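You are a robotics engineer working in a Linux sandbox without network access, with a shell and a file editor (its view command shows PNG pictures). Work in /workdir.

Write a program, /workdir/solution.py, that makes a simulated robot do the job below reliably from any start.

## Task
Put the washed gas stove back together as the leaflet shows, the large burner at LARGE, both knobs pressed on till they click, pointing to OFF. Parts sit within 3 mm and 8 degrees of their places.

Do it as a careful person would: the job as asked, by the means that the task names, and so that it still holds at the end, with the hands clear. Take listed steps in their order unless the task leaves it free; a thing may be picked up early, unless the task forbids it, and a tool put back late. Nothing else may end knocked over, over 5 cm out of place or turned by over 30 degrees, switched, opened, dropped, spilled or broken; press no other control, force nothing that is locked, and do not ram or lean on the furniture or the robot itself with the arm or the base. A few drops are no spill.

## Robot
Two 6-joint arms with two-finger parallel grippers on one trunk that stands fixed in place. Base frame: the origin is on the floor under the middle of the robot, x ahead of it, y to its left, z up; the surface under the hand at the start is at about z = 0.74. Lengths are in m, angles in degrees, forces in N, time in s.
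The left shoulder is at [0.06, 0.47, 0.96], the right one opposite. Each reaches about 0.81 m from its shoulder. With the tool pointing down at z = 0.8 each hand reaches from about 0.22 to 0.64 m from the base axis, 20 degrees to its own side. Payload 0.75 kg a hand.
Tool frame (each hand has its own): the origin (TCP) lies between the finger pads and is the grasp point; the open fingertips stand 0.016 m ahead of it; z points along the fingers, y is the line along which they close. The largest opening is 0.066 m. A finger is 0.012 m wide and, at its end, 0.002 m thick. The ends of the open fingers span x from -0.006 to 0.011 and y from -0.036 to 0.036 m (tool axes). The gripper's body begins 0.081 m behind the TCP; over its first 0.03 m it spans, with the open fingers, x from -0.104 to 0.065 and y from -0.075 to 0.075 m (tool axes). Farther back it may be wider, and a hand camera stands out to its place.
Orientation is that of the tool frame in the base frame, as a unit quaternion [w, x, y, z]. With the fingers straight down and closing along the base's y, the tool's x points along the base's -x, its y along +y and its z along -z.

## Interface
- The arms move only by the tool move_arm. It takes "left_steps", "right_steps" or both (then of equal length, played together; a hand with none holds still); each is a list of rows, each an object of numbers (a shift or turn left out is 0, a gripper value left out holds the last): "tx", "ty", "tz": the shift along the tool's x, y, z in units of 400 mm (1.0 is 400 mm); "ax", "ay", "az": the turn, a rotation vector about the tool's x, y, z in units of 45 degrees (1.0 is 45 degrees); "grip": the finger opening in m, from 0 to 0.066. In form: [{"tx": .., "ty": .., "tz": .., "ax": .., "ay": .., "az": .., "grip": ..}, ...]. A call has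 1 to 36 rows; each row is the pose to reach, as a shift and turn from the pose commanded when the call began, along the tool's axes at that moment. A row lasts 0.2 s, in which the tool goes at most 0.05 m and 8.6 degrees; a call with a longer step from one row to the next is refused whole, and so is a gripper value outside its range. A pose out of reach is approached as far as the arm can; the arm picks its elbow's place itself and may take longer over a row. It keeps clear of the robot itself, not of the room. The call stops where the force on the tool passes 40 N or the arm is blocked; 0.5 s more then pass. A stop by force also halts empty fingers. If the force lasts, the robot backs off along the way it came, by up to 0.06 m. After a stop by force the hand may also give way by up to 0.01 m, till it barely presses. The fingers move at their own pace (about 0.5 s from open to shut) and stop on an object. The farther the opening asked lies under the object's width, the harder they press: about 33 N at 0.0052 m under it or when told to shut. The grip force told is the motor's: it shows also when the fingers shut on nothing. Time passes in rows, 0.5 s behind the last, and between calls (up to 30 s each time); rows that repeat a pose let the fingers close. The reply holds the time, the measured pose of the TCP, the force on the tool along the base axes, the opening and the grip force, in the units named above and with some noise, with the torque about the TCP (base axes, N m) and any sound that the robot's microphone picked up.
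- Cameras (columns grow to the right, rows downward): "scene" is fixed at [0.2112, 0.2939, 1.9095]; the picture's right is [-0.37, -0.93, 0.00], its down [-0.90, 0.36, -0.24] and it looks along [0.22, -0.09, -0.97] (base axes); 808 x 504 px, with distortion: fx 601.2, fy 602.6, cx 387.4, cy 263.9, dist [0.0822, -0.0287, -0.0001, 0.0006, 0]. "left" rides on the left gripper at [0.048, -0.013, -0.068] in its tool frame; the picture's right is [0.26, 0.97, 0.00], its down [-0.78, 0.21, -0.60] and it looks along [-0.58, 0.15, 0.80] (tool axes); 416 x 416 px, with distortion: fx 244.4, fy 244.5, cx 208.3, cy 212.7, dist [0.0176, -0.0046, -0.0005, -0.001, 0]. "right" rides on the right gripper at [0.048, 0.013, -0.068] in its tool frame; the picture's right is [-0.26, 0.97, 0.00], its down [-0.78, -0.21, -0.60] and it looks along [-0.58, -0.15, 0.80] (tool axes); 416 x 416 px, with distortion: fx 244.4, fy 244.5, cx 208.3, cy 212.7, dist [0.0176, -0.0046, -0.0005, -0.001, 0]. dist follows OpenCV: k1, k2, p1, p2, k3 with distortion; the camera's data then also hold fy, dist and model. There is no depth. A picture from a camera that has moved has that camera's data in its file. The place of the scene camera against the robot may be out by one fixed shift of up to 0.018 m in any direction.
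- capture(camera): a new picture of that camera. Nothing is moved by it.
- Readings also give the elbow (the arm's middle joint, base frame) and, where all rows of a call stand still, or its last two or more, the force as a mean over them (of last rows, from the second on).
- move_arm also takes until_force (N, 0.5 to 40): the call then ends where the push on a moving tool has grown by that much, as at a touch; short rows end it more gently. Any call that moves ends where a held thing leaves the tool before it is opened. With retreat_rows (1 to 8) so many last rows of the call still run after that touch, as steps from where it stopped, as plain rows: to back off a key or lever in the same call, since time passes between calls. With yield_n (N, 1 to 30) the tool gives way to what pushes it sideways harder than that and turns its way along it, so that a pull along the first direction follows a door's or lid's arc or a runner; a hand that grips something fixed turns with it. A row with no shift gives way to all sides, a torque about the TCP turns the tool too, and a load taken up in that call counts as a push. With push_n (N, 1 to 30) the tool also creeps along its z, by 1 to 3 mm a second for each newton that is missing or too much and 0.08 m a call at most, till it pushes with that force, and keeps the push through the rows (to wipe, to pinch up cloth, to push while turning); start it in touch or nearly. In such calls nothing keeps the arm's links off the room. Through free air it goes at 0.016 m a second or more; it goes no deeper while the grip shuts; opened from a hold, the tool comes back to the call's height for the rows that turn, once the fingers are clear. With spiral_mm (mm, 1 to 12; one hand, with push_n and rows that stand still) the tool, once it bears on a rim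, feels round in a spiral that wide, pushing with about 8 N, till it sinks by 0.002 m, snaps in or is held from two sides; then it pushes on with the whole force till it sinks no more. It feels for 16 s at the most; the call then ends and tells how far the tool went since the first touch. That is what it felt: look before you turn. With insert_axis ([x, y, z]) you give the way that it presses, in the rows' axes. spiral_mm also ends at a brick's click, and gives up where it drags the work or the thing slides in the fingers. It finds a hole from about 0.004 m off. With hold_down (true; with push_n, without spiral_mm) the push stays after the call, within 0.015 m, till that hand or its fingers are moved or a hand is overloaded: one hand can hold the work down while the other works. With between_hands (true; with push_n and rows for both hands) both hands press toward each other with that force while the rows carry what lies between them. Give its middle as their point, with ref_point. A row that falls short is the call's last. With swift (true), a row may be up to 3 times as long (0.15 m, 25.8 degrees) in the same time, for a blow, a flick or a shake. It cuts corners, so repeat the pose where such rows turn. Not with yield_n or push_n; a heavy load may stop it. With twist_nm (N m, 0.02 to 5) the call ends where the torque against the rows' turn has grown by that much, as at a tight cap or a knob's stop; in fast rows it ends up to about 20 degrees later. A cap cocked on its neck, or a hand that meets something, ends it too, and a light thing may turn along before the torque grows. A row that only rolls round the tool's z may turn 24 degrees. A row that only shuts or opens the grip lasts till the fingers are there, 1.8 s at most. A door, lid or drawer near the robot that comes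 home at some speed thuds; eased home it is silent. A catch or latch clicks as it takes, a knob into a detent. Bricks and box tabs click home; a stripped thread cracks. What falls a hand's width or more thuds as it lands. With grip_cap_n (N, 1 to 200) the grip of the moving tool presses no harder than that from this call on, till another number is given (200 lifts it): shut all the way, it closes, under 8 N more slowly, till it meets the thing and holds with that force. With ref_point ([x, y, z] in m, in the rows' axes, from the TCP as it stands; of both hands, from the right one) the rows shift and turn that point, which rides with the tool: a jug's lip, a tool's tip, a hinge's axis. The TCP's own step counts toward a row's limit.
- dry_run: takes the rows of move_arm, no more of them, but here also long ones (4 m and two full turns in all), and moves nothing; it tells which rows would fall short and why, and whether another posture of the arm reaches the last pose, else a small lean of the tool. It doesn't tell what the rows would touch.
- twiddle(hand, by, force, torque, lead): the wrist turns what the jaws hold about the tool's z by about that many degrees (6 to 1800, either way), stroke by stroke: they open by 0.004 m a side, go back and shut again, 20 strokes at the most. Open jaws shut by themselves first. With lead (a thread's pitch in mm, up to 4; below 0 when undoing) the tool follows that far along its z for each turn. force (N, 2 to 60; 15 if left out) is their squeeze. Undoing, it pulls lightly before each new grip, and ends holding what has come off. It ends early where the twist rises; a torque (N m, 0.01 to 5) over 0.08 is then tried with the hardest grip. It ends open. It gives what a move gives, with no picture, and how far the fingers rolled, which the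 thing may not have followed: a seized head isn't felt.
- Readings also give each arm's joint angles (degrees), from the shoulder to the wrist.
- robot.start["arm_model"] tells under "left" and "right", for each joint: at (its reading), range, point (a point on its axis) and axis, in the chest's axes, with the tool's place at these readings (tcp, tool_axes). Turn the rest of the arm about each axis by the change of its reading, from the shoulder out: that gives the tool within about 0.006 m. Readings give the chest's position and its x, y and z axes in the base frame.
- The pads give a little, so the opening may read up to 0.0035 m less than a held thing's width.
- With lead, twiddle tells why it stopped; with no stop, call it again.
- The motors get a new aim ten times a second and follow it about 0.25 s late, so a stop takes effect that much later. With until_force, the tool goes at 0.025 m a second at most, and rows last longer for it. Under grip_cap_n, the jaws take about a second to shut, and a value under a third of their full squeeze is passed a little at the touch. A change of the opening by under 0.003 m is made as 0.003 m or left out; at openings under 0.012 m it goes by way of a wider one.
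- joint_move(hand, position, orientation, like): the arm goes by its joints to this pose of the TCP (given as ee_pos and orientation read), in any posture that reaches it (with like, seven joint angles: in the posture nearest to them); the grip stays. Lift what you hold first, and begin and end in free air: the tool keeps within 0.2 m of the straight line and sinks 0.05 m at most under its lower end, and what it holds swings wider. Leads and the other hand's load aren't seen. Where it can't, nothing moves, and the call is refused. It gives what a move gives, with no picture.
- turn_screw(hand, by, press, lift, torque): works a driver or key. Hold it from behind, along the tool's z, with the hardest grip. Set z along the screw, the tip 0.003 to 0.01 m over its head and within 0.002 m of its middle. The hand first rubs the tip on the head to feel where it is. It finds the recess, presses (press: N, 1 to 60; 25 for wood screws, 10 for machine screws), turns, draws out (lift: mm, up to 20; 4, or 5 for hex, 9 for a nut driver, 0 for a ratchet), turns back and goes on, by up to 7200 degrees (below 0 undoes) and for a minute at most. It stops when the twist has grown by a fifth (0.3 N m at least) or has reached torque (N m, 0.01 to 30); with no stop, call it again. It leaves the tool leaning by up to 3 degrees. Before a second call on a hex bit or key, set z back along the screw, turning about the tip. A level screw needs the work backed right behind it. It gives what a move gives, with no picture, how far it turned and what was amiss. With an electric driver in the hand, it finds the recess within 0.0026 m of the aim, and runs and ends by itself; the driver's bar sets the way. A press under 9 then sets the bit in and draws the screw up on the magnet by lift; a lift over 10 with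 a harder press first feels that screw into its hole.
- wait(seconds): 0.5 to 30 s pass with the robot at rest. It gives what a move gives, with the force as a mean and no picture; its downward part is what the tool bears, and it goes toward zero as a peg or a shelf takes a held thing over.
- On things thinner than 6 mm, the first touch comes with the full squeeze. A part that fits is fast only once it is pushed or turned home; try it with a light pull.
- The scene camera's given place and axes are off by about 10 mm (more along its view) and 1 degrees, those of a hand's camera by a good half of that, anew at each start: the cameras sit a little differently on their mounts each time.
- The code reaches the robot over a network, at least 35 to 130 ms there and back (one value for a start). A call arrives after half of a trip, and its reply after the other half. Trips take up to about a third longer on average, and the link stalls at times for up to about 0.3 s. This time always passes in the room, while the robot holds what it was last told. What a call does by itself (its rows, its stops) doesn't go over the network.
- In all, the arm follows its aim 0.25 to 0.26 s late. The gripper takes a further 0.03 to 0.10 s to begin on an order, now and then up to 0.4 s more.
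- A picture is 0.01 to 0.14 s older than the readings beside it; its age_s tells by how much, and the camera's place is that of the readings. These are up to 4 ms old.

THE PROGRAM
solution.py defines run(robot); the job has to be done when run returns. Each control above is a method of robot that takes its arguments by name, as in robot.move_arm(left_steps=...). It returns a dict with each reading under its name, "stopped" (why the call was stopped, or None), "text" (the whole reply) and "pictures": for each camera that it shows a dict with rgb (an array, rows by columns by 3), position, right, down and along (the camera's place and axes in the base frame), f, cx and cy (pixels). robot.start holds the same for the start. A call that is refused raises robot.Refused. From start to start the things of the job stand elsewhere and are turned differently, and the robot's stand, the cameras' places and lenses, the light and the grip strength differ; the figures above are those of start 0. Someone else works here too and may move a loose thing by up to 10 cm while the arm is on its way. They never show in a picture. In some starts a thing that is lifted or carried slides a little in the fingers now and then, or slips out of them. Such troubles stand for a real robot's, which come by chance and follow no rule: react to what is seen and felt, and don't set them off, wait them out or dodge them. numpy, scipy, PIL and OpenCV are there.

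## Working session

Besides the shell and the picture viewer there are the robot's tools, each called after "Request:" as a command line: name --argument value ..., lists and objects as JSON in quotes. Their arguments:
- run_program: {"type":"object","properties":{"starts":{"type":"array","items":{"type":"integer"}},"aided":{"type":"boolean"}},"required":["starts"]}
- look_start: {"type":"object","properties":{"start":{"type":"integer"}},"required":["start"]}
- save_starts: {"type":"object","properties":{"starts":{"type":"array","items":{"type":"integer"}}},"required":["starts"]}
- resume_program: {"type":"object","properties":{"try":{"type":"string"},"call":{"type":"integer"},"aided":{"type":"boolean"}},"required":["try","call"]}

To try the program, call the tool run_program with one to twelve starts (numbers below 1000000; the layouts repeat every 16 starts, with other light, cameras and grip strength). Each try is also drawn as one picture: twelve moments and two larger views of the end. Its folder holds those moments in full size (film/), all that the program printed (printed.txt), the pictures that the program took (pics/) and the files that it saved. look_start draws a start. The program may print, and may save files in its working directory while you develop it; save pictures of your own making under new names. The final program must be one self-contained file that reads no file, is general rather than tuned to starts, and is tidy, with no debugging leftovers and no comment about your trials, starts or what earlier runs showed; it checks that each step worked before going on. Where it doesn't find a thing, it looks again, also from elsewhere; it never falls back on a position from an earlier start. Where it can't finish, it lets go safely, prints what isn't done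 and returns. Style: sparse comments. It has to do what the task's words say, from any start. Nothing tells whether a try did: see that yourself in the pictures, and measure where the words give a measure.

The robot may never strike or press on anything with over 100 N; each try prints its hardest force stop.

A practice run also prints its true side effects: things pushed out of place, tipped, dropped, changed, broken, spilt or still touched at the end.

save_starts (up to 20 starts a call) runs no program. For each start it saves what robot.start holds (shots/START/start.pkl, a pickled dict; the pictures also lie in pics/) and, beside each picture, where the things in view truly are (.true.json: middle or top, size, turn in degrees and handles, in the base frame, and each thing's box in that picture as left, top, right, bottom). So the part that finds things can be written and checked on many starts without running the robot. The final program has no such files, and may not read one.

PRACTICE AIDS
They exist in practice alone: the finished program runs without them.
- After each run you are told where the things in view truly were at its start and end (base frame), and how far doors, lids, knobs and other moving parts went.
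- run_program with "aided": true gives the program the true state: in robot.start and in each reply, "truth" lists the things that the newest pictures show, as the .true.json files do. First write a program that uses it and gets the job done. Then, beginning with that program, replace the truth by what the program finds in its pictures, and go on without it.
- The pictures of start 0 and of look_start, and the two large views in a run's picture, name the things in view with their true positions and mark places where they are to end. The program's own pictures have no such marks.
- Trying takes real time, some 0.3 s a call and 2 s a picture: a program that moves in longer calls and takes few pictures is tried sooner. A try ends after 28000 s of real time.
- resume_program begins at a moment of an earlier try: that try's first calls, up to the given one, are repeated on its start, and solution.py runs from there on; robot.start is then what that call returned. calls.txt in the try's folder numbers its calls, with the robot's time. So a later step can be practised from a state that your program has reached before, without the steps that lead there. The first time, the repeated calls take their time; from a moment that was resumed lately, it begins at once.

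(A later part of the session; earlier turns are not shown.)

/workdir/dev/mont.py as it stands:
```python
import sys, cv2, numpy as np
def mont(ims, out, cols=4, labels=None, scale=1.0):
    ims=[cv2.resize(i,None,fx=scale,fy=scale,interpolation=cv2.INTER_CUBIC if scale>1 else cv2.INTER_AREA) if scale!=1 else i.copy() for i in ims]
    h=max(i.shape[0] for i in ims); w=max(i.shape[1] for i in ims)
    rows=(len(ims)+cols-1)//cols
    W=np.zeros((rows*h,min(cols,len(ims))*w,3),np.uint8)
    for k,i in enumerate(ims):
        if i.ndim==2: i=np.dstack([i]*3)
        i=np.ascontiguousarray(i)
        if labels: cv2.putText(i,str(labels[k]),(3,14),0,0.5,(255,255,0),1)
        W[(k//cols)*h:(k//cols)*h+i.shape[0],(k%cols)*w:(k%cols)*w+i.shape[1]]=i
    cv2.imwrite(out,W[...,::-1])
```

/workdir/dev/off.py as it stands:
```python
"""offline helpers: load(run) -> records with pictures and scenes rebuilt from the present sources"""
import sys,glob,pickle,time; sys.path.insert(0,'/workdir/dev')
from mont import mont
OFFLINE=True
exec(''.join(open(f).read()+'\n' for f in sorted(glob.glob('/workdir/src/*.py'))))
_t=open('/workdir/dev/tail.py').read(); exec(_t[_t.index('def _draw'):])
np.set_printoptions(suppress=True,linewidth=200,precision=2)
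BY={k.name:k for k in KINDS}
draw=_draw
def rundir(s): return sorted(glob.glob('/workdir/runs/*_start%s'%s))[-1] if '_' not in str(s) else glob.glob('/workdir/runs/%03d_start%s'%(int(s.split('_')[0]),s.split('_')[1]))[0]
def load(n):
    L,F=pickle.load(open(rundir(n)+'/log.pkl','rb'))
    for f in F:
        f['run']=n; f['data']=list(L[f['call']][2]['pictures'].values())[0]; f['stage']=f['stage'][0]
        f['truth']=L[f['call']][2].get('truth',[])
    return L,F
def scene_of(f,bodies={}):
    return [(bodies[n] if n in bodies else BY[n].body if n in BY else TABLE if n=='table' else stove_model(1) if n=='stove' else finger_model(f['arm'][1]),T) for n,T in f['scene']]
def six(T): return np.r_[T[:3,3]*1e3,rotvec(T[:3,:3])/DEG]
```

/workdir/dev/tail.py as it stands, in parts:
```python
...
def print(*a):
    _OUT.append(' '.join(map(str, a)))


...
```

```bash
cd /workdir; cat dev/tail.py tmp/drop.py tmp/bias.py dev/score.py; grep -v " view\|survey\|sight" runs/022_start171/trace.txt | sed -e 's/ err .*\] m / m /' | cut -c1-160 | grep -n "cap\|DROP\|MISS\|INSPECT" | head -80
```

```text
# ================= development wrapper =================
import pickle as _pk, traceback as _tb, time as _time
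_LOG, _FITS, _J, _SNAP = [], [], [], []
np.set_printoptions(suppress=True, linewidth=200, precision=1)


class _Rec:
    def __init__(s, robot):
        s._r, s.start, s.Refused = robot, robot.start, robot.Refused
        _LOG.append(('start', {}, robot.start))

    def __getattr__(s, name):
        def call(**kw):
            r = getattr(s._r, name)(**kw)
            _LOG.append((name, kw, r))
            if name != 'capture':
                extra = [l for l in r['text'].split('\n') if l and not l.startswith(('left_', 'right_', 'chest', 'clock', 'left joints', 'right joints', 'stops so', 'truth'))]
                if extra or r['stopped']: _p('   !!', r['stopped'], extra)
            return r
        return call


def _p(*a):
    print('%3d' % (len(_LOG) - 1), *a)


def _wrap(cls, name, after=None, before=None):
    f = getattr(cls, name)
    def g(*a, **k):
        if before: before(*a, **k)
        try:
            r = f(*a, **k)
        except Miss as e:
            if name in ('sight', 'watch', 'check_hold'): _p('  MISS', name, e, _m())
            raise
        if after: after(r, *a, **k)
        return r
    setattr(cls, name, g)


def _best(call):
    F = [f for f in _FITS if f.call == call]; F = [f for f in F if f.stage == F[-1].stage and len(f.match) == len(F[-1].match)]
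    if F[-1].stage == ['watch']: return max(F, key=lambda f: f.match[1:] @ np.sqrt(f.seen[1:]))
    return max(F, key=lambda f: f.match[0]) if F[-1].stage in (['sight'], ['check_hold'], ['search_round']) else F[-1]


def _m():
    f = _best(_FITS[-1].call)
    return 'm ' + ' '.join('%.2f/%d' % ms for ms in zip(f.match, f.seen))


def _six(T):
    return '%s %s' % (T[:3, 3] * 1e3, rotvec(T[:3, :3]) / DEG)


_DONE = []


def _compact():
    if _FITS:
        f = _best(_FITS[-1].call)
        if 'OFFLINE' not in globals(): cv2.imwrite('fit%03d.jpg' % f.call, _draw(f)[..., ::-1], [1, 85])
        _DONE.append(dict(call=f.call, stage=f.stage, cam=f.cam, arm=getattr(f, 'arm', None), match=f.match, seen=f.seen, scene=[(_name(b), T) for b, T in f.scene]))
        _FITS.clear()


def _fit_after(r, f, pic, *a, **k):
    f.pic, f.call = pic, len(_LOG) - 1
    _FITS.append(f)
    if len(_FITS) > 1 and _FITS[-2].call != f.call: _FITS.pop(); _compact(); _FITS.append(f)
    import sys
    f.stage = [fr.name for fr in _tb.extract_stack() if fr.name in ('sight', 'watch', 'check_hold', 'calibrate', 'find_fingers', 'survey', 'start_up', 'search_round')][-1:]
    f.cam = None
    if _J and _J[0].out is not None:
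        f.cam = _J[0].out.pose @ _J[0].out.mount
        f.arm = (_J[0].out.name, _J[0].out.opening, _J[0].out.hold is not None)


def _name(body):
    for k in KINDS:
        if body is k.body: return k.name
    return 'table' if body is TABLE else 'stove' if len(body) > 8 else 'fingers'


def _watch(r, j, arm, part, side, *a, **k):
    _SNAP[-1]['watches'].append(dict(call=len(_LOG) - 1, held=arm.hold is not None, opening=arm.opening, loose=a[1] if len(a) > 1 else False, seat_off=(inv(j.bench.seat(part.kind, side)) @ r)[:3, 3], off=(inv(j.bench.guide(part.kind, side)) @ r)[:3, 3], stack=[p.T.copy() for p in j.bench.fitted[side]])) if _SNAP else 0
    o = inv(j.bench.seat(part.kind, side)) @ r; c = j.bench.seat(part.kind, side)
    _p('  watch' if arm.hold else '  CHECK', o[:3, 3] * 1e3, 'lean %.1f' % lean_of(o), 'yaw %.1f' % wrap(yaw_of(o), part.kind.period) if part.kind.period else '', 'err', _six(inv(c) @ a[0].error @ c), _m(), 'F', arm.reply[arm.name + '_contact_force'], arm.hold.x / spread(1, 1, 1, 1, 1, 1) if arm.hold else '')


_wrap(Fit, '__init__', _fit_after)
_wrap(Job, 'find_fingers', lambda r, j, arm: _p('fingers', _six(arm.mount), _m()))
_wrap(Job, 'solve_offsets', lambda r, j: _p(' view', j.views[-1][0].offsets, _m(), _six(inv(j.views[-1][0].forward(j.views[-1][1] + j.views[-1][0].offsets) @ j.views[-1][0].mount @ j.views[-1][2]) @ j.bench.stove)))
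_wrap(Job, '__init__', lambda r, j, *a: _J.append(j))
_wrap(Job, 'start_up', lambda r, j: (0, _p('stove', _six(j.bench.stove), [a.give[:, 2].round(2).tolist() for a in j.arms])))
_wrap(Job, 'survey', lambda r, j, *a: _p('survey', [(p.kind.name, *(p.T[:2, 3] * 1e3).round().astype(int).tolist()) for p in j.bench.loose]))
_wrap(Job, 'pick', None, lambda j, arm, part, grip: _p('PICK', part.kind.name, arm.name, 'tilt %.0f' % (180 - lean_of(grip)), 't=%.0f' % max(a.reply['clock'] for a in j.arms)))
_wrap(Job, 'sight', lambda r, j, arm, part, *a, **k: _p('  sight', (inv(part.T) @ r)[:3, 3] * 1e3, 'z %.1f' % ((r[2, 3] - BOARD_Z) * 1e3), 'pad', apply(inv(r) @ arm.pose, PAD) * 1e3, _m()))
_wrap(Job, 'check_hold', lambda r, j, arm, *a: a or _p('  hold', arm.hold.x / spread(1, 1, 1, 1, 1, 1), 'lean %.1f' % lean_of(arm.pose @ arm.hold.T), 'w %.1f' % (arm.opening * 1e3), 'm %.2f' % arm.hold.match))
_wrap(Job, 'watch', _watch)
_wrap(Job, 'fit_part', None, lambda j, arm, part, side: _SNAP.append(dict(watches=[], stove=j.bench.stove.copy(), large=j.bench.large, side=side, kind=part.kind.name, arm=arm.name,
      loose=[(p.kind.name, p.T.copy()) for p in j.bench.loose if p is not part], fitted={s: [(p.kind.name, p.T.copy()) for p in P] for s, P in j.bench.fitted.items()},
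      offsets=arm.offsets.copy(), mount=arm.mount, hold={k: v for k, v in vars(arm.hold).items() if k != 'part'})))
_wrap(Job, 'inspect', lambda r, j, arm, part, side: _p('  INSPECT', r, 'bias', part.bias[:2] * 1e3, 'tilt %.0f' % (180 - lean_of(arm.pose)), [((inv(j.bench.seat(p.kind, side)) @ p.T)[:2, 3] * 1e3).round(1).tolist() for p in j.bench.fitted[side]]))
_js = jet_shows
def jet_shows(*a):
    r = _js(*a); _p('  jet', r); return r
_wrap(Job, 'search_round', lambda r, j, part: _p('SEARCH', part.kind.name, part.T[:3, 3] * 1e3, [(round(s - 0.8, 2), (T[:3, 3] * 1e3).round().tolist()) for s, k, T in distinct(r)]))
_wrap(Job, 'put_down', lambda r, j, arm, part, spot: _p('PUT', spot[:3, 3] * 1e3))
_wrap(Arm, 'push', lambda r, a, f: _p('  push', f, a.force, a.clicked))
_wrap(Arm, 'feel', lambda r, a, *x: _p('  feel', a.force))
_run = run
_print = print
_OUT = []


def print(*a):
    _OUT.append(' '.join(map(str, a)))


def run(robot):
    t0 = _time.process_time()
    try:
        robot = _Rec(robot)
        _run(robot)
        robot.capture(camera='scene')
    except Exception:
        print(_tb.format_exc())
    finally:
        print('cpu %.0f s, pictures %d' % (_time.process_time() - t0, sum(l[0] == 'capture' for l in _LOG)))
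        _print('\n'.join([l[:200] for l in _OUT if not l[:3].strip().isdigit() or 'MISS' in l][-12:]))
        if 'OFFLINE' not in globals():
            open('trace.txt', 'w').write('\n'.join(_OUT) + '\n')
            _compact()
            _pk.dump((_LOG, _DONE), open('log.pkl', 'wb'))
            _pk.dump(_SNAP, open('snap.pkl', 'wb'))


def _draw(f, k=2):
    im = cv2.resize((255 * (f.pic.rgb / 255.) ** 0.7).astype(np.uint8), None, fx=k, fy=k, interpolation=cv2.INTER_CUBIC)
    for i in range(len(f.match)):
        o = Outline(f.pic, f.scene, i)
        for u, v in (o.uv + 0.5) * k - 0.5:
            cv2.circle(im, (int(round(u * 8)), int(round(v * 8))), 6, [(0, 255, 0), (255, 0, 255), (0, 255, 255), (255, 255, 0)][i % 4], -1, cv2.LINE_AA, 3)
    return im[::-1, ::-1] if im.shape[0] == im.shape[1] else im
# dev only: blinds the scene camera at first and drops parts over the stove
_rng = []
_fit_part0 = Job.fit_part
_dropped = set()
def _fit_drop(j, arm, part, side):
    if not _rng: _rng.append(np.random.default_rng(int(j.robot.start['pictures']['scene']['rgb'].sum())))
    rng = _rng[0]; kind = part.kind
    if (kind, side) not in _dropped and rng.random() < 0.45:
        _dropped.add((kind, side))
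        seat = j.bench.seat(kind, side); turn = pose(rz(j.bench.stance(arm, part, seat, arm.hold.grip)[1]))
        mode = rng.integers(2) if kind not in BASES + (KNOB,) else 0
        if mode: T, h = seat, kind.entry + 0.008
        else: T, h = j.bench.stove @ shift(-0.045 if kind.radius < 0.04 else -0.02, 0.0 if kind.radius < 0.04 else 0.0) @ pose(seat[:3, :3] @ j.bench.stove[:3, :3].T), 0.04
        arm.travel(arm.carrying(T @ turn @ shift(z=h)), j.bench.ceiling([part]))
        arm.grip(0.066 if kind.width > 0.03 else 0.04)
        print('DROP', kind.name, 'seat' if mode else 'deck')
        raise Miss('dropped')
    return _fit_part0(j, arm, part, side)
Job.fit_part = _fit_drop
_scene0 = Job.scene_picture
_count = [0]
def _blind(j):
    pic = _scene0(j); _count[0] += 1
    if _count[0] in (1, 3): pic.look[:] = 0
    return pic
Job.scene_picture = _blind
import sys; sys.path.insert(0,'/workdir/dev')
from score import *
np.set_printoptions(precision=2)
E={}
for d in sys.argv[1:]:
    out,rows,_=score(d)
    for n,side,e,s in rows:
        w=s['watches'][-1]
        if w['held']: continue
        est=w['seat_off'][:2]*1e3
        if n=='pan support': est=(rz(45)@np.r_[est,0])[:2]
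        E.setdefault((n,side),[]).append(np.r_[e[:2],est])
for k,v in E.items():
    v=np.array(v); print('%-20s %2d n=%d'%(*k,len(v)),'true',v[:,:2].mean(0),'sd',v[:,:2].std(0),'est',v[:,2:].mean(0),'diff',(v[:,:2]-v[:,2:]).mean(0),'sd',(v[:,:2]-v[:,2:]).std(0))
"""score.py rundirs: true errors (mm) of the fitted parts from the aided logs, beside the program's own estimates"""
import sys,pickle,glob,os; sys.path.insert(0,'/workdir/dev')
from off import *
ZM={'drip pan':.807,'burner base':.819,'flame ring':.834,'burner cap':.842,'pan support':.831,'knob':.817}
def score(d,verbose=False):
    L,F=pickle.load(open(d+'/log.pkl','rb')); S=pickle.load(open(d+'/snap.pkl','rb'))
    TR=[(i,t) for i,l in enumerate(L) for t in l[2].get('truth',[]) if l[0] in('capture','start')]
    st=[t for i,t in TR if 'gas stove' in t['name']]
    if not st: return None
    moved=np.linalg.norm(np.subtract(st[0]['centre'],st[-1]['centre']))
    st=st[-1]; R=rz(st['yaw']+90); out=[]; rows=[]
    for kinds in STEPS:
        for k,side in zip(kinds,(1,-1)):
            ideal=np.array(st['centre'])+R@[-0.0933 if k is KNOB else 0.022,0.1*side,0]
            z=[v for n,v in ZM.items() if n in k.name][0]
            C=[t for i,t in TR if k.name in t['name'] and np.linalg.norm((t['centre']-ideal)[:2])<0.02]
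            mine=[s for s in S if s['kind']==k.name and s['side']==side and s['watches']]
            if not C or not mine: out.append('   -   '); continue
            t=C[-1]; e=R.T@(t['centre']-ideal)*1e3; e[2]=(t['centre'][2]-z)*1e3
            yaw=wrap(t['yaw']-st['yaw'],k.period) if k.period else 0
            out.append('%.1f%s%s%s'%(np.hypot(*e[:2]),'z%+.0f'%e[2] if abs(e[2])>1.1 else '','y%+.0f'%yaw if abs(yaw)>2.5 else '','t%.0f'%t['tilt'] if t.get('tilt',0)>2 else ''))
            rows.append((k.name,side,e,mine[-1]))
    return out,rows,moved
if __name__=='__main__':
    for d in sys.argv[1:]:
        r=score(d)
        if r is None: print(d,'no truth'); continue
        tr=open(d+'/trace.txt').read()
        print(os.path.basename(d),' '.join(r[0]),'| stove moved %.0f'%(r[2]*1e3),'retries',tr.count('Trying again'),'slips',tr.count('!! stopped in row')and tr.count('Trying again: the left arm was stopped')+tr.count('Trying again: the right arm was stopped'),tr.strip().split('\n')[-1])
13: 94   INSPECT True bias [0.2 0.7] tilt 5 []
16:DROP drip pan deck
27:144   INSPECT True bias [-0.1  0.6] tilt 5 []
35:169   INSPECT True bias [-0.4  0.2] tilt 5 [[0.7, 0.5]]
44:198   INSPECT True bias [-0.6  0.3] tilt 5 [[0.4, -0.0]]
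52:226   INSPECT True bias [ 0.4 -0.5] tilt 5 [[0.7, 0.6], [-0.4, -0.2]]
55:DROP small flame ring seat
65:278   INSPECT True bias [-0.6 -0.7] tilt 5 [[0.4, -0.0], [-0.2, 0.1]]
66:278 PICK large burner cap left tilt 18 t=716
68:DROP large burner cap seat
70:296 SEARCH large burner cap [560.7 308.9 848.6] [(np.float64(0.38), [579.0, 333.0, 809.0])]
71:314 PICK large burner cap left tilt 18 t=857
72:Trying again: the fingers did not get round the large burner cap
73:339 SEARCH large burner cap [560.7 308.9 848.6] []
74:Trying again: the large burner cap was not found
75:365 SEARCH large burner cap [560.7 308.9 848.6] [(np.float64(0.36), [578.0, 334.0, 809.0])]
76:383 PICK large burner cap left tilt 18 t=1108
77:Trying again: the fingers did not get round the large burner cap
78:409 SEARCH large burner cap [560.7 308.9 848.6] [(np.float64(0.35), [578.0, 334.0, 809.0])]
79:427 PICK large burner cap left tilt 18 t=1248
80:Trying again: the fingers did not get round the large burner cap
81:452 SEARCH large burner cap [560.7 308.9 848.6] [(np.float64(0.35), [579.0, 332.0, 809.0])]
82:470 PICK large burner cap left tilt 18 t=1384
83:Trying again: the fingers did not get round the large burner cap
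84:496 SEARCH large burner cap [560.7 308.9 848.6] []
85:Trying again: the large burner cap was not found
86:522 SEARCH large burner cap [560.7 308.9 848.6] [(np.float64(0.39), [576.0, 335.0, 808.0])]
87:540 PICK large burner cap left tilt 18 t=1638
88:Trying again: the fingers did not get round the large burner cap
89:568 SEARCH large burner cap [560.7 308.9 848.6] [(np.float64(0.37), [576.0, 335.0, 809.0])]
90:586 PICK large burner cap left tilt 18 t=1782
91:Trying again: the fingers did not get round the large burner cap
92:615 SEARCH large burner cap [560.7 308.9 848.6] [(np.float64(0.38), [580.0, 332.0, 809.0])]
93:633 PICK large burner cap left tilt 18 t=1928
94:Trying again: the fingers did not get round the large burner cap
95:660 SEARCH large burner cap [560.7 308.9 848.6] [(np.float64(0.37), [578.0, 333.0, 809.0])]
96:678 PICK large burner cap left tilt 18 t=2070
97:Trying again: the fingers did not get round the large burner cap
98:704 SEARCH large burner cap [560.7 308.9 848.6] [(np.float64(0.35), [578.0, 333.0, 809.0])]
99:722 PICK large burner cap left tilt 18 t=2214
100:Trying again: the fingers did not get round the large burner cap
101:746 SEARCH large burner cap [560.7 308.9 848.6] [(np.float64(0.36), [577.0, 334.0, 809.0])]
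102:Giving up: the large burner cap could not be fitted. Not fitted: large burner cap at LARGE, small burner cap at SMALL, pan support at LARGE, pan support at SMAL
```

```bash
cd /workdir; cat dev/show.py dev/off.py; ls runs/022_start171 | head -20; sed -n '/DROP large burner cap/,+12p' runs/022_start171/trace.txt | cut -c1-250; python3 - <<'E'
import pickle
L,F=pickle.load(open('runs/022_start171/log.pkl','rb'))
for i in (296,):
    print(L[i][0],[(t['name'],t['centre'],t.get('tilt')) for t in L[i][2]['truth']])
E
```

```text
"""show.py RUN call[,call...] [cols] [scale] [crop x0,y0,x1,y1] -> tmp/a.png"""
import sys,glob,cv2; sys.path.insert(0,'/workdir/dev')
from mont import mont
run=sorted(glob.glob('/workdir/runs/*_start%s'%sys.argv[1]))[-1]; calls=[int(c) for c in sys.argv[2].split(',')]
ims=[cv2.imread(f'{run}/fit{c:03d}.jpg')[...,::-1] for c in calls]
if len(sys.argv)>5:
    x0,y0,x1,y1=map(int,sys.argv[5].split(',')); ims=[i[y0:y1,x0:x1] for i in ims]
mont(ims,'/workdir/tmp/a.png',int(sys.argv[3]) if len(sys.argv)>3 else 2,calls,float(sys.argv[4]) if len(sys.argv)>4 else 1.0)
"""offline helpers: load(run) -> records with pictures and scenes rebuilt from the present sources"""
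import sys,glob,pickle,time; sys.path.insert(0,'/workdir/dev')
from mont import mont
OFFLINE=True
exec(''.join(open(f).read()+'\n' for f in sorted(glob.glob('/workdir/src/*.py'))))
_t=open('/workdir/dev/tail.py').read(); exec(_t[_t.index('def _draw'):])
np.set_printoptions(suppress=True,linewidth=200,precision=2)
BY={k.name:k for k in KINDS}
draw=_draw
def rundir(s): return sorted(glob.glob('/workdir/runs/*_start%s'%s))[-1] if '_' not in str(s) else glob.glob('/workdir/runs/%03d_start%s'%(int(s.split('_')[0]),s.split('_')[1]))[0]
def load(n):
    L,F=pickle.load(open(rundir(n)+'/log.pkl','rb'))
    for f in F:
        f['run']=n; f['data']=list(L[f['call']][2]['pictures'].values())[0]; f['stage']=f['stage'][0]
        f['truth']=L[f['call']][2].get('truth',[])
    return L,F
def scene_of(f,bodies={}):
    return [(bodies[n] if n in bodies else BY[n].body if n in BY else TABLE if n=='table' else stove_model(1) if n=='stove' else finger_model(f['arm'][1]),T) for n,T in f['scene']]
def six(T): return np.r_[T[:3,3]*1e3,rotvec(T[:3,:3])/DEG]
calls.txt
film
film.png
fit010.jpg
fit012.jpg
fit013.jpg
fit015.jpg
fit017.jpg
fit019.jpg
fit021.jpg
fit023.jpg
fit027.jpg
fit028.jpg
fit030.jpg
fit032.jpg
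fit034.jpg
fit036.jpg
fit038.jpg
fit041.jpg
fit042.jpg
DROP large burner cap seat
Trying again: dropped
296 SEARCH large burner cap [560.7 308.9 848.6] [(np.float64(0.38), [579.0, 333.0, 809.0])]
314 survey [('large burner cap', 579, 333), ('small burner cap', 374, -35), ('pan support', 653, -154), ('pan support', 597, 603), ('knob', 270, 410), ('knob', 296, 124)]
314 PICK large burner cap left tilt 18 t=857
318   sight [ 0.   0.  -0.1] z 62.7 pad [ 4.4  3.5 61.9] m 0.37/53
320   sight [0.  0.  1.8] z 64.6 pad [-5.9 -6.3 32.1] m 0.36/60
323   sight [0.  0.  2.3] z 65.1 pad [-5.5 -5.2 12.6] m 0.27/70
325   sight [ 0.   0.  -0.2] z 62.5 pad [ 3.4 -4.4 15.3] m 0.30/60
327   sight [0.  0.  2.1] z 64.9 pad [ 3.4 -3.9  9.5] m 0.29/62
329   sight [ 0.   0.  -0.2] z 62.5 pad [ 3.  -2.5 13.6] m 0.31/60
Trying again: the fingers did not get round the large burner cap
339 SEARCH large burner cap [560.7 308.9 848.6] []
capture [('table-top gas stove', [0.547, 0.205, 0.782], 0), ('drip pan', [0.569, 0.306, 0.807], 0), ('large burner base', [0.568, 0.305, 0.819], 0), ('large flame ring', [0.567, 0.305, 0.834], 0), ('large burner cap', [0.567, 0.306, 0.842], 0), ('pan support', [0.608, 0.599, 0.776], 0), ('drip pan', [0.57, 0.106, 0.807], 0), ('small burner base', [0.569, 0.106, 0.819], 0), ('small flame ring', [0.569, 0.105, 0.834], 0), ('small burner cap', [0.38, -0.035, 0.754], 0), ('pan support', [0.656, -0.157, 0.776], 0), ('stove knob', [0.277, 0.409, 0.758], 0), ('stove knob', [0.304, 0.125, 0.758], 0), ('blue work board', [0.572, 0.206, 0.743], 0), ('leaflet', [0.795, 0.207, 0.879], 0)]
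```

```bash
cd /workdir; python3 dev/show.py 171 296,318 2 0.7
```

```text
(no output)
```

View /workdir/tmp/a.png

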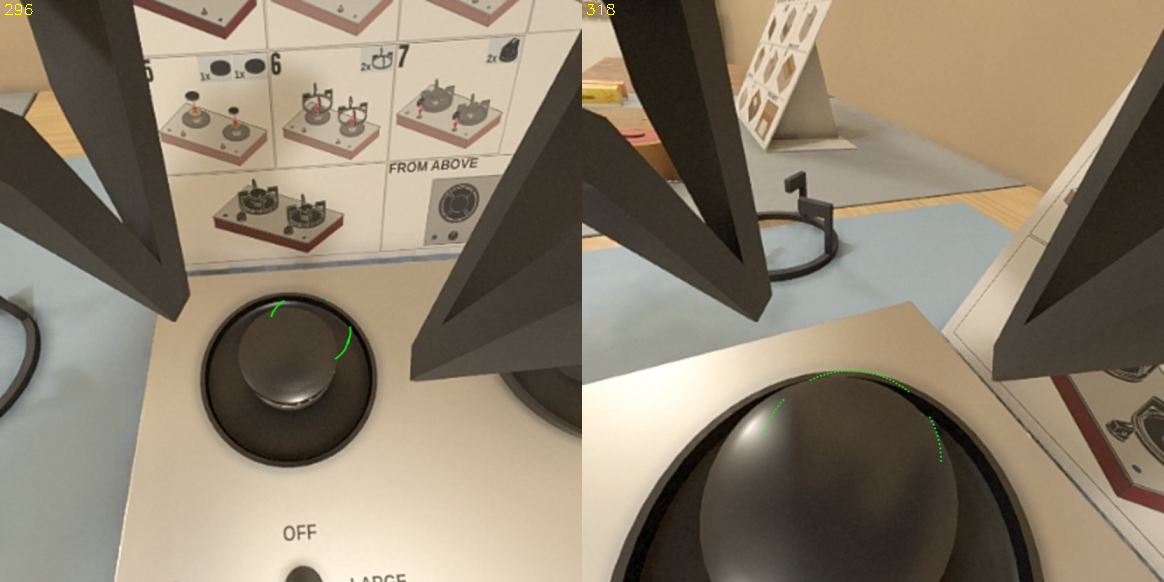

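```bash
cd /workdir; python3 tmp/bias.py runs/022_start168 runs/022_start171 2>&1 | tail -14; grep -h "CHECK\|INSPECT\|DROP\|SEARCH\|Trying\|PICK" runs/022_start168/trace.txt | sed -e 's/ err .*\] m / m /' -e 's/ F \[.*//' | cut -c1-150
```

```text
drip pan              1 n=2 true [0.5 0.5] sd [0.5 0.5] est [ 0.36 -0.02] diff [0.14 0.52] sd [0.74 0.08]
drip pan             -1 n=2 true [0.5 0.5] sd [0.5 0.5] est [0.57 0.25] diff [-0.07  0.25] sd [0.79 0.74]
large burner base     1 n=2 true [-0.  0.] sd [1. 0.] est [ 0.29 -0.13] diff [-0.29  0.13] sd [0.91 0.29]
small burner base    -1 n=2 true [-0.   0.5] sd [0.  0.5] est [0.28 0.24] diff [-0.28  0.26] sd [0.3  0.63]
large flame ring      1 n=2 true [-1.   0.5] sd [1.  0.5] est [ 0.49 -0.65] diff [-1.49  1.15] sd [0.86 0.38]
small flame ring     -1 n=2 true [-0.5  0. ] sd [0.5 0. ] est [-0.38 -1.09] diff [-0.12  1.09] sd [0.51 0.23]
large burner cap      1 n=1 true [1. 1.] sd [0. 0.] est [ 1.43 -0.35] diff [-0.43  1.35] sd [0. 0.]
small burner cap     -1 n=1 true [0. 0.] sd [0. 0.] est [ 0.96 -1.33] diff [-0.96  1.33] sd [0. 0.]
pan support           1 n=1 true [0. 0.] sd [0. 0.] est [-0.29 -0.91] diff [0.29 0.91] sd [0. 0.]
pan support          -1 n=1 true [-1.  0.] sd [0. 0.] est [-1.09 -0.56] diff [0.09 0.56] sd [0. 0.]
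knob                  1 n=1 true [0.3 0. ] sd [0. 0.] est [ 0.56 -0.39] diff [-0.26  0.39] sd [0. 0.]
knob                 -1 n=1 true [0.3 0. ] sd [0. 0.] est [0.8 0.1] diff [-0.5 -0.1] sd [0. 0.]
 56 PICK drip pan left tilt 19 t=181
 82   CHECK [ 0.1 -0.4 -0.2] lean 0.3  m 0.50/501 0.82/204
 82   INSPECT True bias [-0.  -0.4] tilt 5 []
 82 PICK drip pan right tilt 36 t=245
109   CHECK [ 0.9  0.5 -0.1] lean 0.1  m 0.32/440 0.76/240
109   INSPECT True bias [0.1 0.3] tilt 25 []
109 PICK large burner base left tilt 18 t=311
136   CHECK [ 0.4 -0.4  0. ] lean 0.0  m 0.83/117 0.84/159 0.54/452
136   INSPECT True bias [-0.2 -0.4] tilt 5 [[0.1, -0.7]]
136 PICK small burner base left tilt 30 t=372
178   CHECK [0.6 0.4 0.1] lean 0.1  m 0.81/96 0.91/174 0.38/414
178   INSPECT True bias [-0.2 -0.6] tilt 10 [[0.8, -0.5]]
178 PICK large flame ring left tilt 18 t=443
204   CHECK [ 0.6 -0.5  0.2] lean 0.3  m 0.65/107 0.86/148 0.53/454 0.94/87
204   INSPECT True bias [ 0.7 -0.4] tilt 5 [[0.1, -0.7], [0.1, -0.3]]
204 PICK small flame ring left tilt 30 t=497
Trying again: the small flame ring is not where it was
214 PICK small flame ring left tilt 30 t=526
Trying again: the left arm was stopped: stopped in row 8 (left hand): the held thing left the tool; the commanded pose is now the measured one
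231 PICK small flame ring left tilt 30 t=572
DROP small flame ring deck
Trying again: dropped
253 SEARCH small flame ring [509.2 135.9 840.6] [(np.float64(0.76), [508.0, 136.0, 804.0])]
253 PICK small flame ring left tilt 30 t=634
281   CHECK [ 0.6 -1.3  0.1] lean 0.0  m 0.53/72 0.92/174 0.40/395 0.74/71
281   INSPECT True bias [-0.3 -1.1] tilt 10 [[0.7, -0.6], [0.5, 0.3]]
281 PICK large burner cap left tilt 18 t=695
306   CHECK [ 1.4 -0.4  0. ] lean 0.0  m 0.27/71 0.82/158 0.55/410 0.79/39 0.66/29
306   INSPECT True bias [0.5 0. ] tilt 5 [[0.1, -0.9], [0.2, -0.4], [0.4, -0.4]]
306 PICK small burner cap left tilt 30 t=753
334   CHECK [ 1.  -1.3  0.1] lean 0.0  m 0.50/55 0.91/170 0.42/359 0.61/42 0.83/26
334   INSPECT True bias [ 0.9 -0.5] tilt 10 [[0.7, -0.9], [0.4, 0.1], [0.5, -0.8]]
334 PICK pan support left tilt 18 t=814
DROP pan support deck
Trying again: dropped
355 SEARCH pan support [534.3 138.1 836.6] [(np.float64(0.65), [529.0, 138.0, 814.0])]
355 PICK pan support left tilt 18 t=873
378   CHECK [-0.9 -0.4  0.1] lean 0.0 yaw -0.4 m 0.69/384 0.82/141 0.30/346 0.70/38 0.59/30 0.26/71
378   INSPECT True bias [-0.5 -0. ] tilt 5 [[-0.1, -0.7], [0.2, -0.4], [0.3, -0.3], [1.5, -0.4]]
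378 PICK pan support right tilt 35 t=946
407   CHECK [-1.2  0.4  0.1] lean 0.3 yaw -0.0 m 0.67/378 0.68/191 0.28/287 0.49/33 0.70/20 0.45/40
407   INSPECT True bias [-0.8 -0.3] tilt 25 [[0.7, -0.5], [0.3, 0.3], [0.3, -0.7], [0.8, -1.2]]
407 PICK knob left tilt 18 t=1019
440   CHECK [ 0.6 -0.4 -0. ] lean 0.1 yaw 0.1 m 0.92/103 0.66/122
440   INSPECT True bias [0.4 0.1] tilt 5 [[-0.1, -0.7], [0.2, -0.4], [0.3, -0.3], [1.5, -0.4], [-0.9, -0.4]]
440 PICK knob left tilt 18 t=1106
DROP knob deck
Trying again: dropped
460 SEARCH knob [510.1 135.8 841.2] [(np.float64(0.96), [508.0, 136.0, 805.0])]
460 PICK knob left tilt 24 t=1157
489   CHECK [ 0.8  0.1 -0. ] lean 0.1 yaw -0.3 m 0.89/101 0.59/108
489   INSPECT True bias [-0.5  0.3] tilt 0 [[0.7, -0.5], [0.3, 0.3], [0.3, -0.7], [0.8, -1.2], [-1.2, 0.4]]
```

```bash
cd /workdir; for s in 161 164; do echo == $s; grep -v " view" runs/022_start$s/trace.txt | sed -e 's/ err .*\] m / m /' | cut -c1-200 | head -60; done
```

```text
== 161
 12 fingers [ 45.8  -5.7 -55. ] [-31.2 -23.8  72.6] m 0.82/138
 27 fingers [ 58.6  11.6 -74.6] [-26.  -33.1 101. ] m 0.97/168
 41 stove [577.4 198.4 801.3] [0.  0.  0.5] [[0.36, 0.44, 0.36, 0.07, 0.08, 0.32], [0.32, 0.5, 0.37, 0.05, 0.06, 0.2]]
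 58 survey [('drip pan', 391, -131), ('drip pan', 452, 524), ('large burner base', 408, 33), ('small burner base', 412, 154), ('large flame ring', 306, 239), ('small flame ring', 398, 291), ('large bu
 58 PICK drip pan left tilt 19 t=191
 62   sight [0.  0.  1.1] z 0.0 pad [46.7 41.2 85.5] m 0.67/580
 64   sight [0.  0.  1.7] z 0.6 pad [44.3 37.6 30.8] m 0.69/468
 68   sight [0.  0.  1.7] z 0.6 pad [45.2 37.1  9.2] m 0.72/310
 71   hold [ 0.   0.4 -1.   1.  -1.2 -0. ] lean 1.8 w 3.1 m 0.58
DROP drip pan deck
Trying again: dropped
 82 SEARCH drip pan [556.3 197.4 840.4] [(np.float64(0.5), [555.0, 198.0, 810.0])]
 82 survey [('drip pan', 387, -136), ('drip pan', 555, 198), ('large burner base', 408, 29), ('small burner base', 410, 153), ('large flame ring', 303, 239), ('small flame ring', 394, 292), ('large bu
 82 PICK drip pan left tilt 19 t=265
 84   sight [0.  0.  1.5] z 65.1 pad [-45.6 -34.8  57.2] m 0.34/593
 86   sight [ 0.   0.  -5.6] z 58.0 pad [-44.1 -38.8  38.3] m 0.36/520
 89   sight [ 0.   0.  -6.6] z 56.9 pad [-43.8 -38.3  10. ] m 0.45/459
 92   hold [ 0.8 -0.6 -2.  -0.4 -1.1 -4.5] lean 1.4 w 2.0 m 0.49
 94   watch [ 0.7  1.4 51.3] lean 0.4  m 0.50/440 0.73/10 F [-0.5, 1.1, -1.5] [ 0.8 -0.6 -2.1 -0.5 -1.  -4.6]
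 96   watch [-0.4  0.2 32.3] lean 0.5  m 0.50/439 0.80/14 F [-0.4, 0.0, -1.2] [ 0.9 -0.6 -1.9 -0.7 -1.  -4.6]
 98   watch [-0.5 -0.2 19.9] lean 1.4  m 0.44/437 0.84/36 F [-0.9, 0.5, -1.3] [ 0.8 -0.6 -2.  -0.9 -2.2 -4.1]
101   jet True
103   jet True
108   CHECK [-0.5 -0.4 -0.4] lean 0.3  m 0.45/508 0.72/199 F [-0.9, -0.6, -0.1] 
108   INSPECT True bias [-0.6 -0.6] tilt 5 []
108 PICK drip pan left tilt 31 t=327
110   sight [ 0.   0.  -0.1] z -0.4 pad [-59.4  -3.1  87. ] m 0.59/601
112   sight [0.  0.  0.5] z 0.1 pad [-57.5   0.7  30.3] m 0.54/539
114   sight [0.  0.  0.5] z 0.2 pad [-58.   -0.2  10.5] m 0.58/467
117   hold [-0.5 -0.3 -0.9 -1.1 -0.6  2.5] lean 1.6 w 1.6 m 0.52
DROP drip pan seat
Trying again: dropped
128 SEARCH drip pan [607.4  99.5 825.6] [(np.float64(0.4), [607.0, 97.0, 809.0])]
146 survey [('drip pan', 607, 97), ('large burner base', 408, 29), ('small burner base', 411, 153), ('large flame ring', 306, 240), ('small flame ring', 397, 292), ('large burner cap', 341, 401), ('sm
146 PICK drip pan left tilt 25 t=485
151   sight [0.  0.  1.1] z 64.5 pad [-51.5 -29.   58.9] m 0.43/511
153   sight [0.  0.  1.1] z 64.5 pad [-51.4 -28.4  31.4] m 0.41/380
155   sight [ 0.   0.  -1.8] z 61.6 pad [-52.9 -25.5  12.3] m 0.30/306
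158   sight [ 0.   0.  -1.9] z 61.5 pad [-51.4 -28.7   9.7] m 0.30/296
161   hold [ -0.9  -0.4  -5.2 -13.6  -1.1   4.9] lean 13.9 w 1.3 m 0.41
162    !! stopped in row 12 (left hand): the held thing left the tool; the commanded pose is now the measured one ['stopped in row 12 (left hand): the held thing left the tool; the commanded pose is n
Trying again: the left arm was stopped: stopped in row 12 (left hand): the held thing left the tool; the commanded pose is now the measured one
171 SEARCH drip pan [605.5  97.9 852.4] []
189 survey [('large burner base', 408, 29), ('small burner base', 410, 153), ('large flame ring', 307, 240), ('small flame ring', 398, 292), ('large burner cap', 341, 401), ('small burner cap', 304, 8
Trying again: the drip pan was not found
198 SEARCH drip pan [605.5  97.9 852.4] []
216 survey [('large burner base', 408, 29), ('small burner base', 410, 153), ('large flame ring', 306, 240), ('small flame ring', 398, 292), ('large burner cap', 341, 401), ('small burner cap', 304, 8
Trying again: the drip pan was not found
225 SEARCH drip pan [605.5  97.9 852.4] []
243 survey [('large burner base', 408, 29), ('small burner base', 410, 153), ('large flame ring', 306, 240), ('small flame ring', 397, 292), ('large burner cap', 341, 401), ('small burner cap', 304, 8
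Giving up: the drip pan was not found. Not fitted: drip pan at SMALL, large burner base at LARGE, small burner base at SMALL, large flame ring at LARGE, small flame ring at SMALL, large burner cap at 
cpu 374 s, pictures 92
== 164
 12 fingers [ 48.7  -4.9 -67.4] [-31.3 -23.9  72.5] m 0.89/156
 28 fingers [ 40.1  14.3 -65.5] [-25.7 -33.3 100.9] m 0.88/151
 42 stove [594.6  19.  801.3] [0.  0.  0.7] [[0.28, 0.48, 0.38, 0.05, 0.08, 0.28], [0.28, 0.42, 0.22, 0.05, 0.04, 0.25]]
 57 survey [('drip pan', 383, -320), ('drip pan', 395, 371), ('large burner base', 323, -22), ('small burner base', 426, 20), ('large flame ring', 326, 59), ('small flame ring', 438, -81), ('large bur
 57 PICK drip pan left tilt 19 t=187
 61   sight [0. 0. 1.] z -0.7 pad [60.  -0.5 85.6] m 0.50/602
 63   sight [0.  0.  1.5] z -0.2 pad [59.9  0.  29.4] m 0.58/430
 65   sight [0.  0.  1.5] z -0.2 pad [58.2 -0.1  9.2] m 0.70/348
 68   hold [ 0.6  0.4  0.8  0.7 -1.1  3.3] lean 1.1 w 1.9 m 0.45
DROP drip pan deck
Trying again: dropped
 80 SEARCH drip pan [573.2  19.4 835.5] []
 98 survey [('drip pan', 384, -319), ('large burner base', 326, -25), ('small burner base', 427, 20), ('large flame ring', 327, 58), ('small flame ring', 437, -81), ('large burner cap', 319, 210), ('s
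 98 PICK knob right tilt 10 t=359
100   sight [ 0.   0.  -0.9] z -1.2 pad [ 0.3 -1.2 82.8] m 0.96/146
103   sight [ 0.  0. -0.] z -0.3 pad [ 0.2 -0.4 37.7] m 0.91/154
106   sight [ 0.   0.  -0.1] z -0.5 pad [ 0.1  0.  16.7] m 0.83/145
109   hold [-0.4 -0.   0.6  0.2  0.4 -0.2] lean 0.6 w 14.1 m 0.86
111   hold [-0.3 -0.1  0.4  0.3  0.6 -0.2] lean 0.3 w 14.1 m 0.87
115 PUT [ 533.9 -269.   746. ]
115 PICK drip pan right tilt 12 t=415
117   sight [0.  0.  0.2] z -1.0 pad [60.   0.1 84.4] m 0.60/609
120   sight [0.  0.  0.8] z -0.4 pad [57.8  0.5 30.2] m 0.71/422
123   sight [0.  0.  0.7] z -0.5 pad [58.3  0.5  9.1] m 0.75/404
126   hold [ 0.3 -0.6  0.5 -0.6 -1.1 -2. ] lean 0.8 w 2.7 m 0.63
128   hold [ 0.4 -0.6 -0.1 -0.6 -1.  -2.2] lean 0.2 w 2.7 m 0.63
132 PUT [ 366.4 -144.2  746. ]
132 PICK drip pan left tilt 25 t=456
137   sight [0.  0.  1.4] z 1.4 pad [-50.3 -38.4  85.1] m 0.44/611
140   MISS sight the drip pan is not where it was m 0.07/463
Trying again: the drip pan is not where it was
148 SEARCH drip pan [ 369.8 -148.7  746. ] [(np.float64(0.49), [403.0, -199.0, 747.0])]
167 survey [('drip pan', 406, -196), ('large burner base', 326, -25), ('small burner base', 427, 19), ('large flame ring', 327, 58), ('small flame ring', 438, -79), ('large burner cap', 319, 210), ('s
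167 PICK drip pan right tilt 12 t=628
169   sight [ 0.   0.  -0.5] z -0.6 pad [ 54.  -26.7  86.6] m 0.59/633
171   sight [ 0.   0.  -0.2] z -0.2 pad [ 49.8 -29.2  28.2] m 0.69/417
173   sight [ 0.  0. -0.] z -0.1 pad [ 50.2 -29.1   7.7] m 0.73/408
176   hold [ 0.5 -0.5 -0.1 -0.4 -1.  -2.8] lean 1.3 w 2.7 m 0.68
178   hold [ 0.6 -0.7 -0.6 -0.3 -1.  -3.8] lean 0.3 w 2.7 m 0.64
182 PUT [ 366.4 -144.2  746. ]
182 PICK drip pan left tilt 25 t=672
187   sight [0.  0.  1.3] z 1.3 pad [-65.   -5.4  83. ] m 0.44/614
189   sight [0.  0.  1.8] z 1.8 pad [-57.7 -10.4  32.2] m 0.46/522
192   sight [0.  0.  2.1] z 2.1 pad [-56.7 -10.4   9.3] m 0.54/462
195   hold [ 0.1 -0.3 -0.4 -0.2 -0.5 -0.6] lean 0.6 w 3.0 m 0.39
197   watch [-0.6  1.7 49.3] lean 0.4  m 0.48/448 0.73/19 F [1.5, -1.1, -0.3] [ 0.1 -0.2 -0.2 -0.2 -0.2 -0.4]
199   watch [-2.2  0.5 33.1] lean 0.2  m 0.47/447 0.87/23 F [-1.9, 1.7, -1.6] [ 0.1 -0.2 -0.4 -0.1 -0.2 -0.4]
202   watch [ 0.8 -0.3 21.1] lean 0.7  m 0.47/447 0.92/40 F [-0.2, 0.3, -0.7] [ 0.1 -0.2 -0.6 -0.  -0.3 -0.4]
207   jet False
211   watch [ 0.7 -2.2 19.5] lean 6.0  m 0.39/447 0.92/41 F [1.3, -0.5, -0.9] [ 0.2 -0.3 -0.9 -0.4 -5.8 -0.4]
214   watch [ 0.4 -0.8 18.6] lean 0.4  m 0.39/450 0.93/46 F [1.1, -0.9, -1.0] [ 0.2 -0.2 -0.5 -0.7 -5.6 -0.6]
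215   feel [ 1.6 -0.3 -0.5]
219   jet False
222   watch [ 1.3 -1.9 17.8] lean 7.0  m 0.28/431 0.91/47 F [1.4, -1.1, -1.1] [  0.4  -0.4  -1.5  -0.2 -12.6  -0.4]
225   watch [-0.3 -0.1 21.6] lean 1.0  m 0.30/438 0.83/48 F [-3.0, 2.2, -1.4] [  0.5  -0.4  -1.7  -0.1 -11.8  -1. ]
226   feel [-1.8  2.5 -2.1]
230   jet False
234   watch [ 0.9 -1.3 22.5] lean 5.2  m 0.26/428 0.91/42 F [0.2, -0.1, -0.3] [  0.5  -0.6  -1.1  -0.2 -16.9  -0.7]
237   watch [-1.3  0.6 18.2] lean 7.4  m 0.21/428 0.93/53 F [0.6, 0.0, -2.0] [  0.5  -0.5  -0.9   0.2 -15.9  -0.6]
238   feel [ 1.4  0.2 -1.2]
```

```bash
cd /workdir; cat dev/slips.py; python3 dev/slips.py runs/019_* runs/020_* runs/021_* runs/022_* 2>&1 | cut -c1-200; python3 tmp/bias.py runs/021_*
```

```text
import sys,pickle,glob; sys.path.insert(0,'/workdir/dev')
from off import *
for d in sys.argv[1:]:
    L,F=pickle.load(open(d+'/log.pkl','rb')); tr=open(d+'/trace.txt').read().split('\n')
    picks=[(int(l[:3]),l[4:]) for l in tr if 'PICK' in l]
    for i,(n,kw,r) in enumerate(L):
        if r.get('stopped') and 'left the tool' in r['stopped']:
            side='left' if 'left_steps' in kw else 'right'; pk=[p for p in picks if p[0]<i][-1]
            shut=max(j for j in range(i) if L[j][0]=='move_arm' and L[j][1].get(side+'_steps',[{}])[-1].get('grip')==0.0)
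            name=' '.join(pk[1].split()[1:-4]); p0=np.array(L[shut][2][side+'_ee_pos']); p1=np.array(r[side+'_ee_pos'])
            nxt=[L[j][2] for j in range(i,len(L)) if L[j][0]=='capture' and L[j][1]['camera']=='scene']
            T=[t for t in (nxt[0].get('truth',[]) if nxt else []) if name in t['name']]
            t=min(T,key=lambda t:np.linalg.norm(t['centre'][:2]-p1[:2])) if T else None
            print(d[5:],i,name,side,'t %.1f after grip'%(r['clock']-L[shut][2]['clock']),'moved',((p1-p0)*1e3).round(),'at',p1,'w',r[side+'_gripper_width'],r.get('heard'),'->',t and (t['centre'],t.get('size')))
019_start115 374 large burner cap left t 3.9 after grip moved [ 4. -0. 80.] at [0.42 0.39 0.85] w 0.0 None -> ([0.42, 0.386, 0.754], [0.058, 0.058, 0.016])
019_start116 50 drip pan left t 6.7 after grip moved [ 2.  1. 72.] at [0.45 0.37 0.84] w 0.0 None -> ([0.409, 0.368, 0.752], [0.119, 0.119, 0.012])
019_start118 50 drip pan left t 8.6 after grip moved [ 33. -68.  96.] at [0.53 0.43 0.87] w 0.0 thud -> ([0.471, 0.511, 0.752], [0.119, 0.119, 0.012])
019_start118 182 large flame ring left t 4.9 after grip moved [ 12.   3. 113.] at [0.43 0.2  0.88] w 0.0 None -> ([0.416, 0.205, 0.752], [0.054, 0.054, 0.013])
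019_start118 335 pan support right t 6.3 after grip moved [ -4.  21. 136.] at [ 0.61 -0.17  0.95] w 0.0 None -> ([0.597, -0.186, 0.776], [0.138, 0.138, 0.061])
019_start118 427 knob left t 14.5 after grip moved [ 56. 464.  76.] at [0.49 0.48 0.85] w 0.0 thud -> ([0.491, 0.485, 0.758], [0.037, 0.037, 0.025])
020_start125 78 large burner base left t 5.7 after grip moved [-3.  1. 86.] at [0.42 0.01 0.86] w 0.0 None -> ([0.414, 0.006, 0.761], [0.056, 0.056, 0.03])
020_start125 277 small flame ring left t 3.9 after grip moved [-1. -1. 73.] at [ 0.43 -0.02  0.84] w 0.0 None -> ([0.429, -0.028, 0.752], [0.04, 0.04, 0.013])
020_start125 296 small flame ring left t 5.2 after grip moved [-0.  1. 76.] at [ 0.43 -0.02  0.84] w 0.0 None -> ([0.434, -0.021, 0.752], [0.04, 0.04, 0.013])
020_start125 399 pan support left t 3.9 after grip moved [-5.  1. 57.] at [0.64 0.54 0.87] w 0.0 None -> ([0.67, 0.563, 0.776], [0.138, 0.138, 0.061])
020_start130 412 pan support left t 4.2 after grip moved [-1.  3. 84.] at [ 0.36 -0.04  0.9 ] w 0.0 None -> ([0.362, -0.051, 0.776], [0.138, 0.138, 0.061])
020_start131 367 small burner cap left t 6.0 after grip moved [ 3. -1. 92.] at [0.54 0.53 0.86] w 0.0 None -> ([0.55, 0.534, 0.754], [0.044, 0.044, 0.016])
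021_start153 258 small burner cap right t 1.6 after grip moved [-1.  1. 31.] at [ 0.29 -0.26  0.8 ] w 0.0 None -> ([0.288, -0.256, 0.754], [0.044, 0.044, 0.016])
022_start161 162 drip pan left t 8.2 after grip moved [-8.  2. 48.] at [0.55 0.07 0.88] w 0.0 None -> ([0.619, 0.101, 0.821], [0.119, 0.119, 0.012])
022_start168 225 small flame ring left t 1.8 after grip moved [ 2. -1. 31.] at [0.33 0.05 0.8 ] w 0.0 None -> ([0.327, 0.055, 0.752], [0.04, 0.04, 0.013])
drip pan              1 n=8 true [0.22 0.27] sd [0.78 0.39] est [ 0.81 -0.  ] diff [-0.59  0.28] sd [0.57 0.34]
drip pan             -1 n=8 true [0.15 0.26] sd [0.45 0.63] est [ 0.78 -0.04] diff [-0.63  0.3 ] sd [0.5  0.81]
large burner base     1 n=8 true [-0.15 -0.23] sd [0.57 0.47] est [ 0.5  -0.11] diff [-0.66 -0.11] sd [0.65 0.52]
small burner base    -1 n=8 true [0.03 0.39] sd [0.69 0.53] est [ 0.75 -0.35] diff [-0.73  0.74] sd [0.98 0.6 ]
large flame ring      1 n=8 true [-0.4 -0.1] sd [0.79 0.48] est [ 0.05 -0.19] diff [-0.45  0.09] sd [0.76 0.76]
small flame ring     -1 n=8 true [-0.6   0.76] sd [0.43 0.56] est [0.4  0.35] diff [-1.   0.4] sd [0.24 0.98]
large burner cap      1 n=8 true [-0.91  0.15] sd [0.68 0.75] est [ 0.26 -0.16] diff [-1.16  0.31] sd [0.6 0.6]
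small burner cap     -1 n=8 true [-0.6   0.88] sd [0.96 0.69] est [0.62 0.11] diff [-1.22  0.77] sd [0.51 0.73]
pan support           1 n=8 true [-0.28  0.28] sd [1.21 0.37] est [0.13 0.09] diff [-0.41  0.19] sd [0.76 0.61]
pan support          -1 n=8 true [-0.35  0.14] sd [1.02 1.  ] est [-0.15 -0.02] diff [-0.2   0.16] sd [0.54 0.51]
knob                  1 n=8 true [-0.24  0.14] sd [0.76 0.54] est [ 1.55 -0.14] diff [-1.79  0.28] sd [0.83 0.68]
knob                 -1 n=8 true [0.07 0.13] sd [0.49 0.54] est [ 1.36 -0.41] diff [-1.29  0.54] sd [0.48 0.8 ]
```

```bash
cd /workdir; python3 - <<'E'
import sys; sys.path.insert(0,'dev')
from off import *
ims=[]
for run,c in (('164',80),('161',171),('161',128)):
    im=cv2.imread(rundir(run)+'/fit%03d.jpg'%c)[...,::-1]; ims.append(im)
L,F=load('161')
f=[f for f in F if f['call']>171][0]; print(f['call'])
im=f['data']['rgb']; print(im.shape)
ims.append(cv2.resize(im[60:360,330:630],(832,832),interpolation=cv2.INTER_CUBIC))
mont(ims,'tmp/a.png',2,['164:80','161:171','161:128','scene'],0.55)
E
```

```text
173
(416, 416, 3)
```

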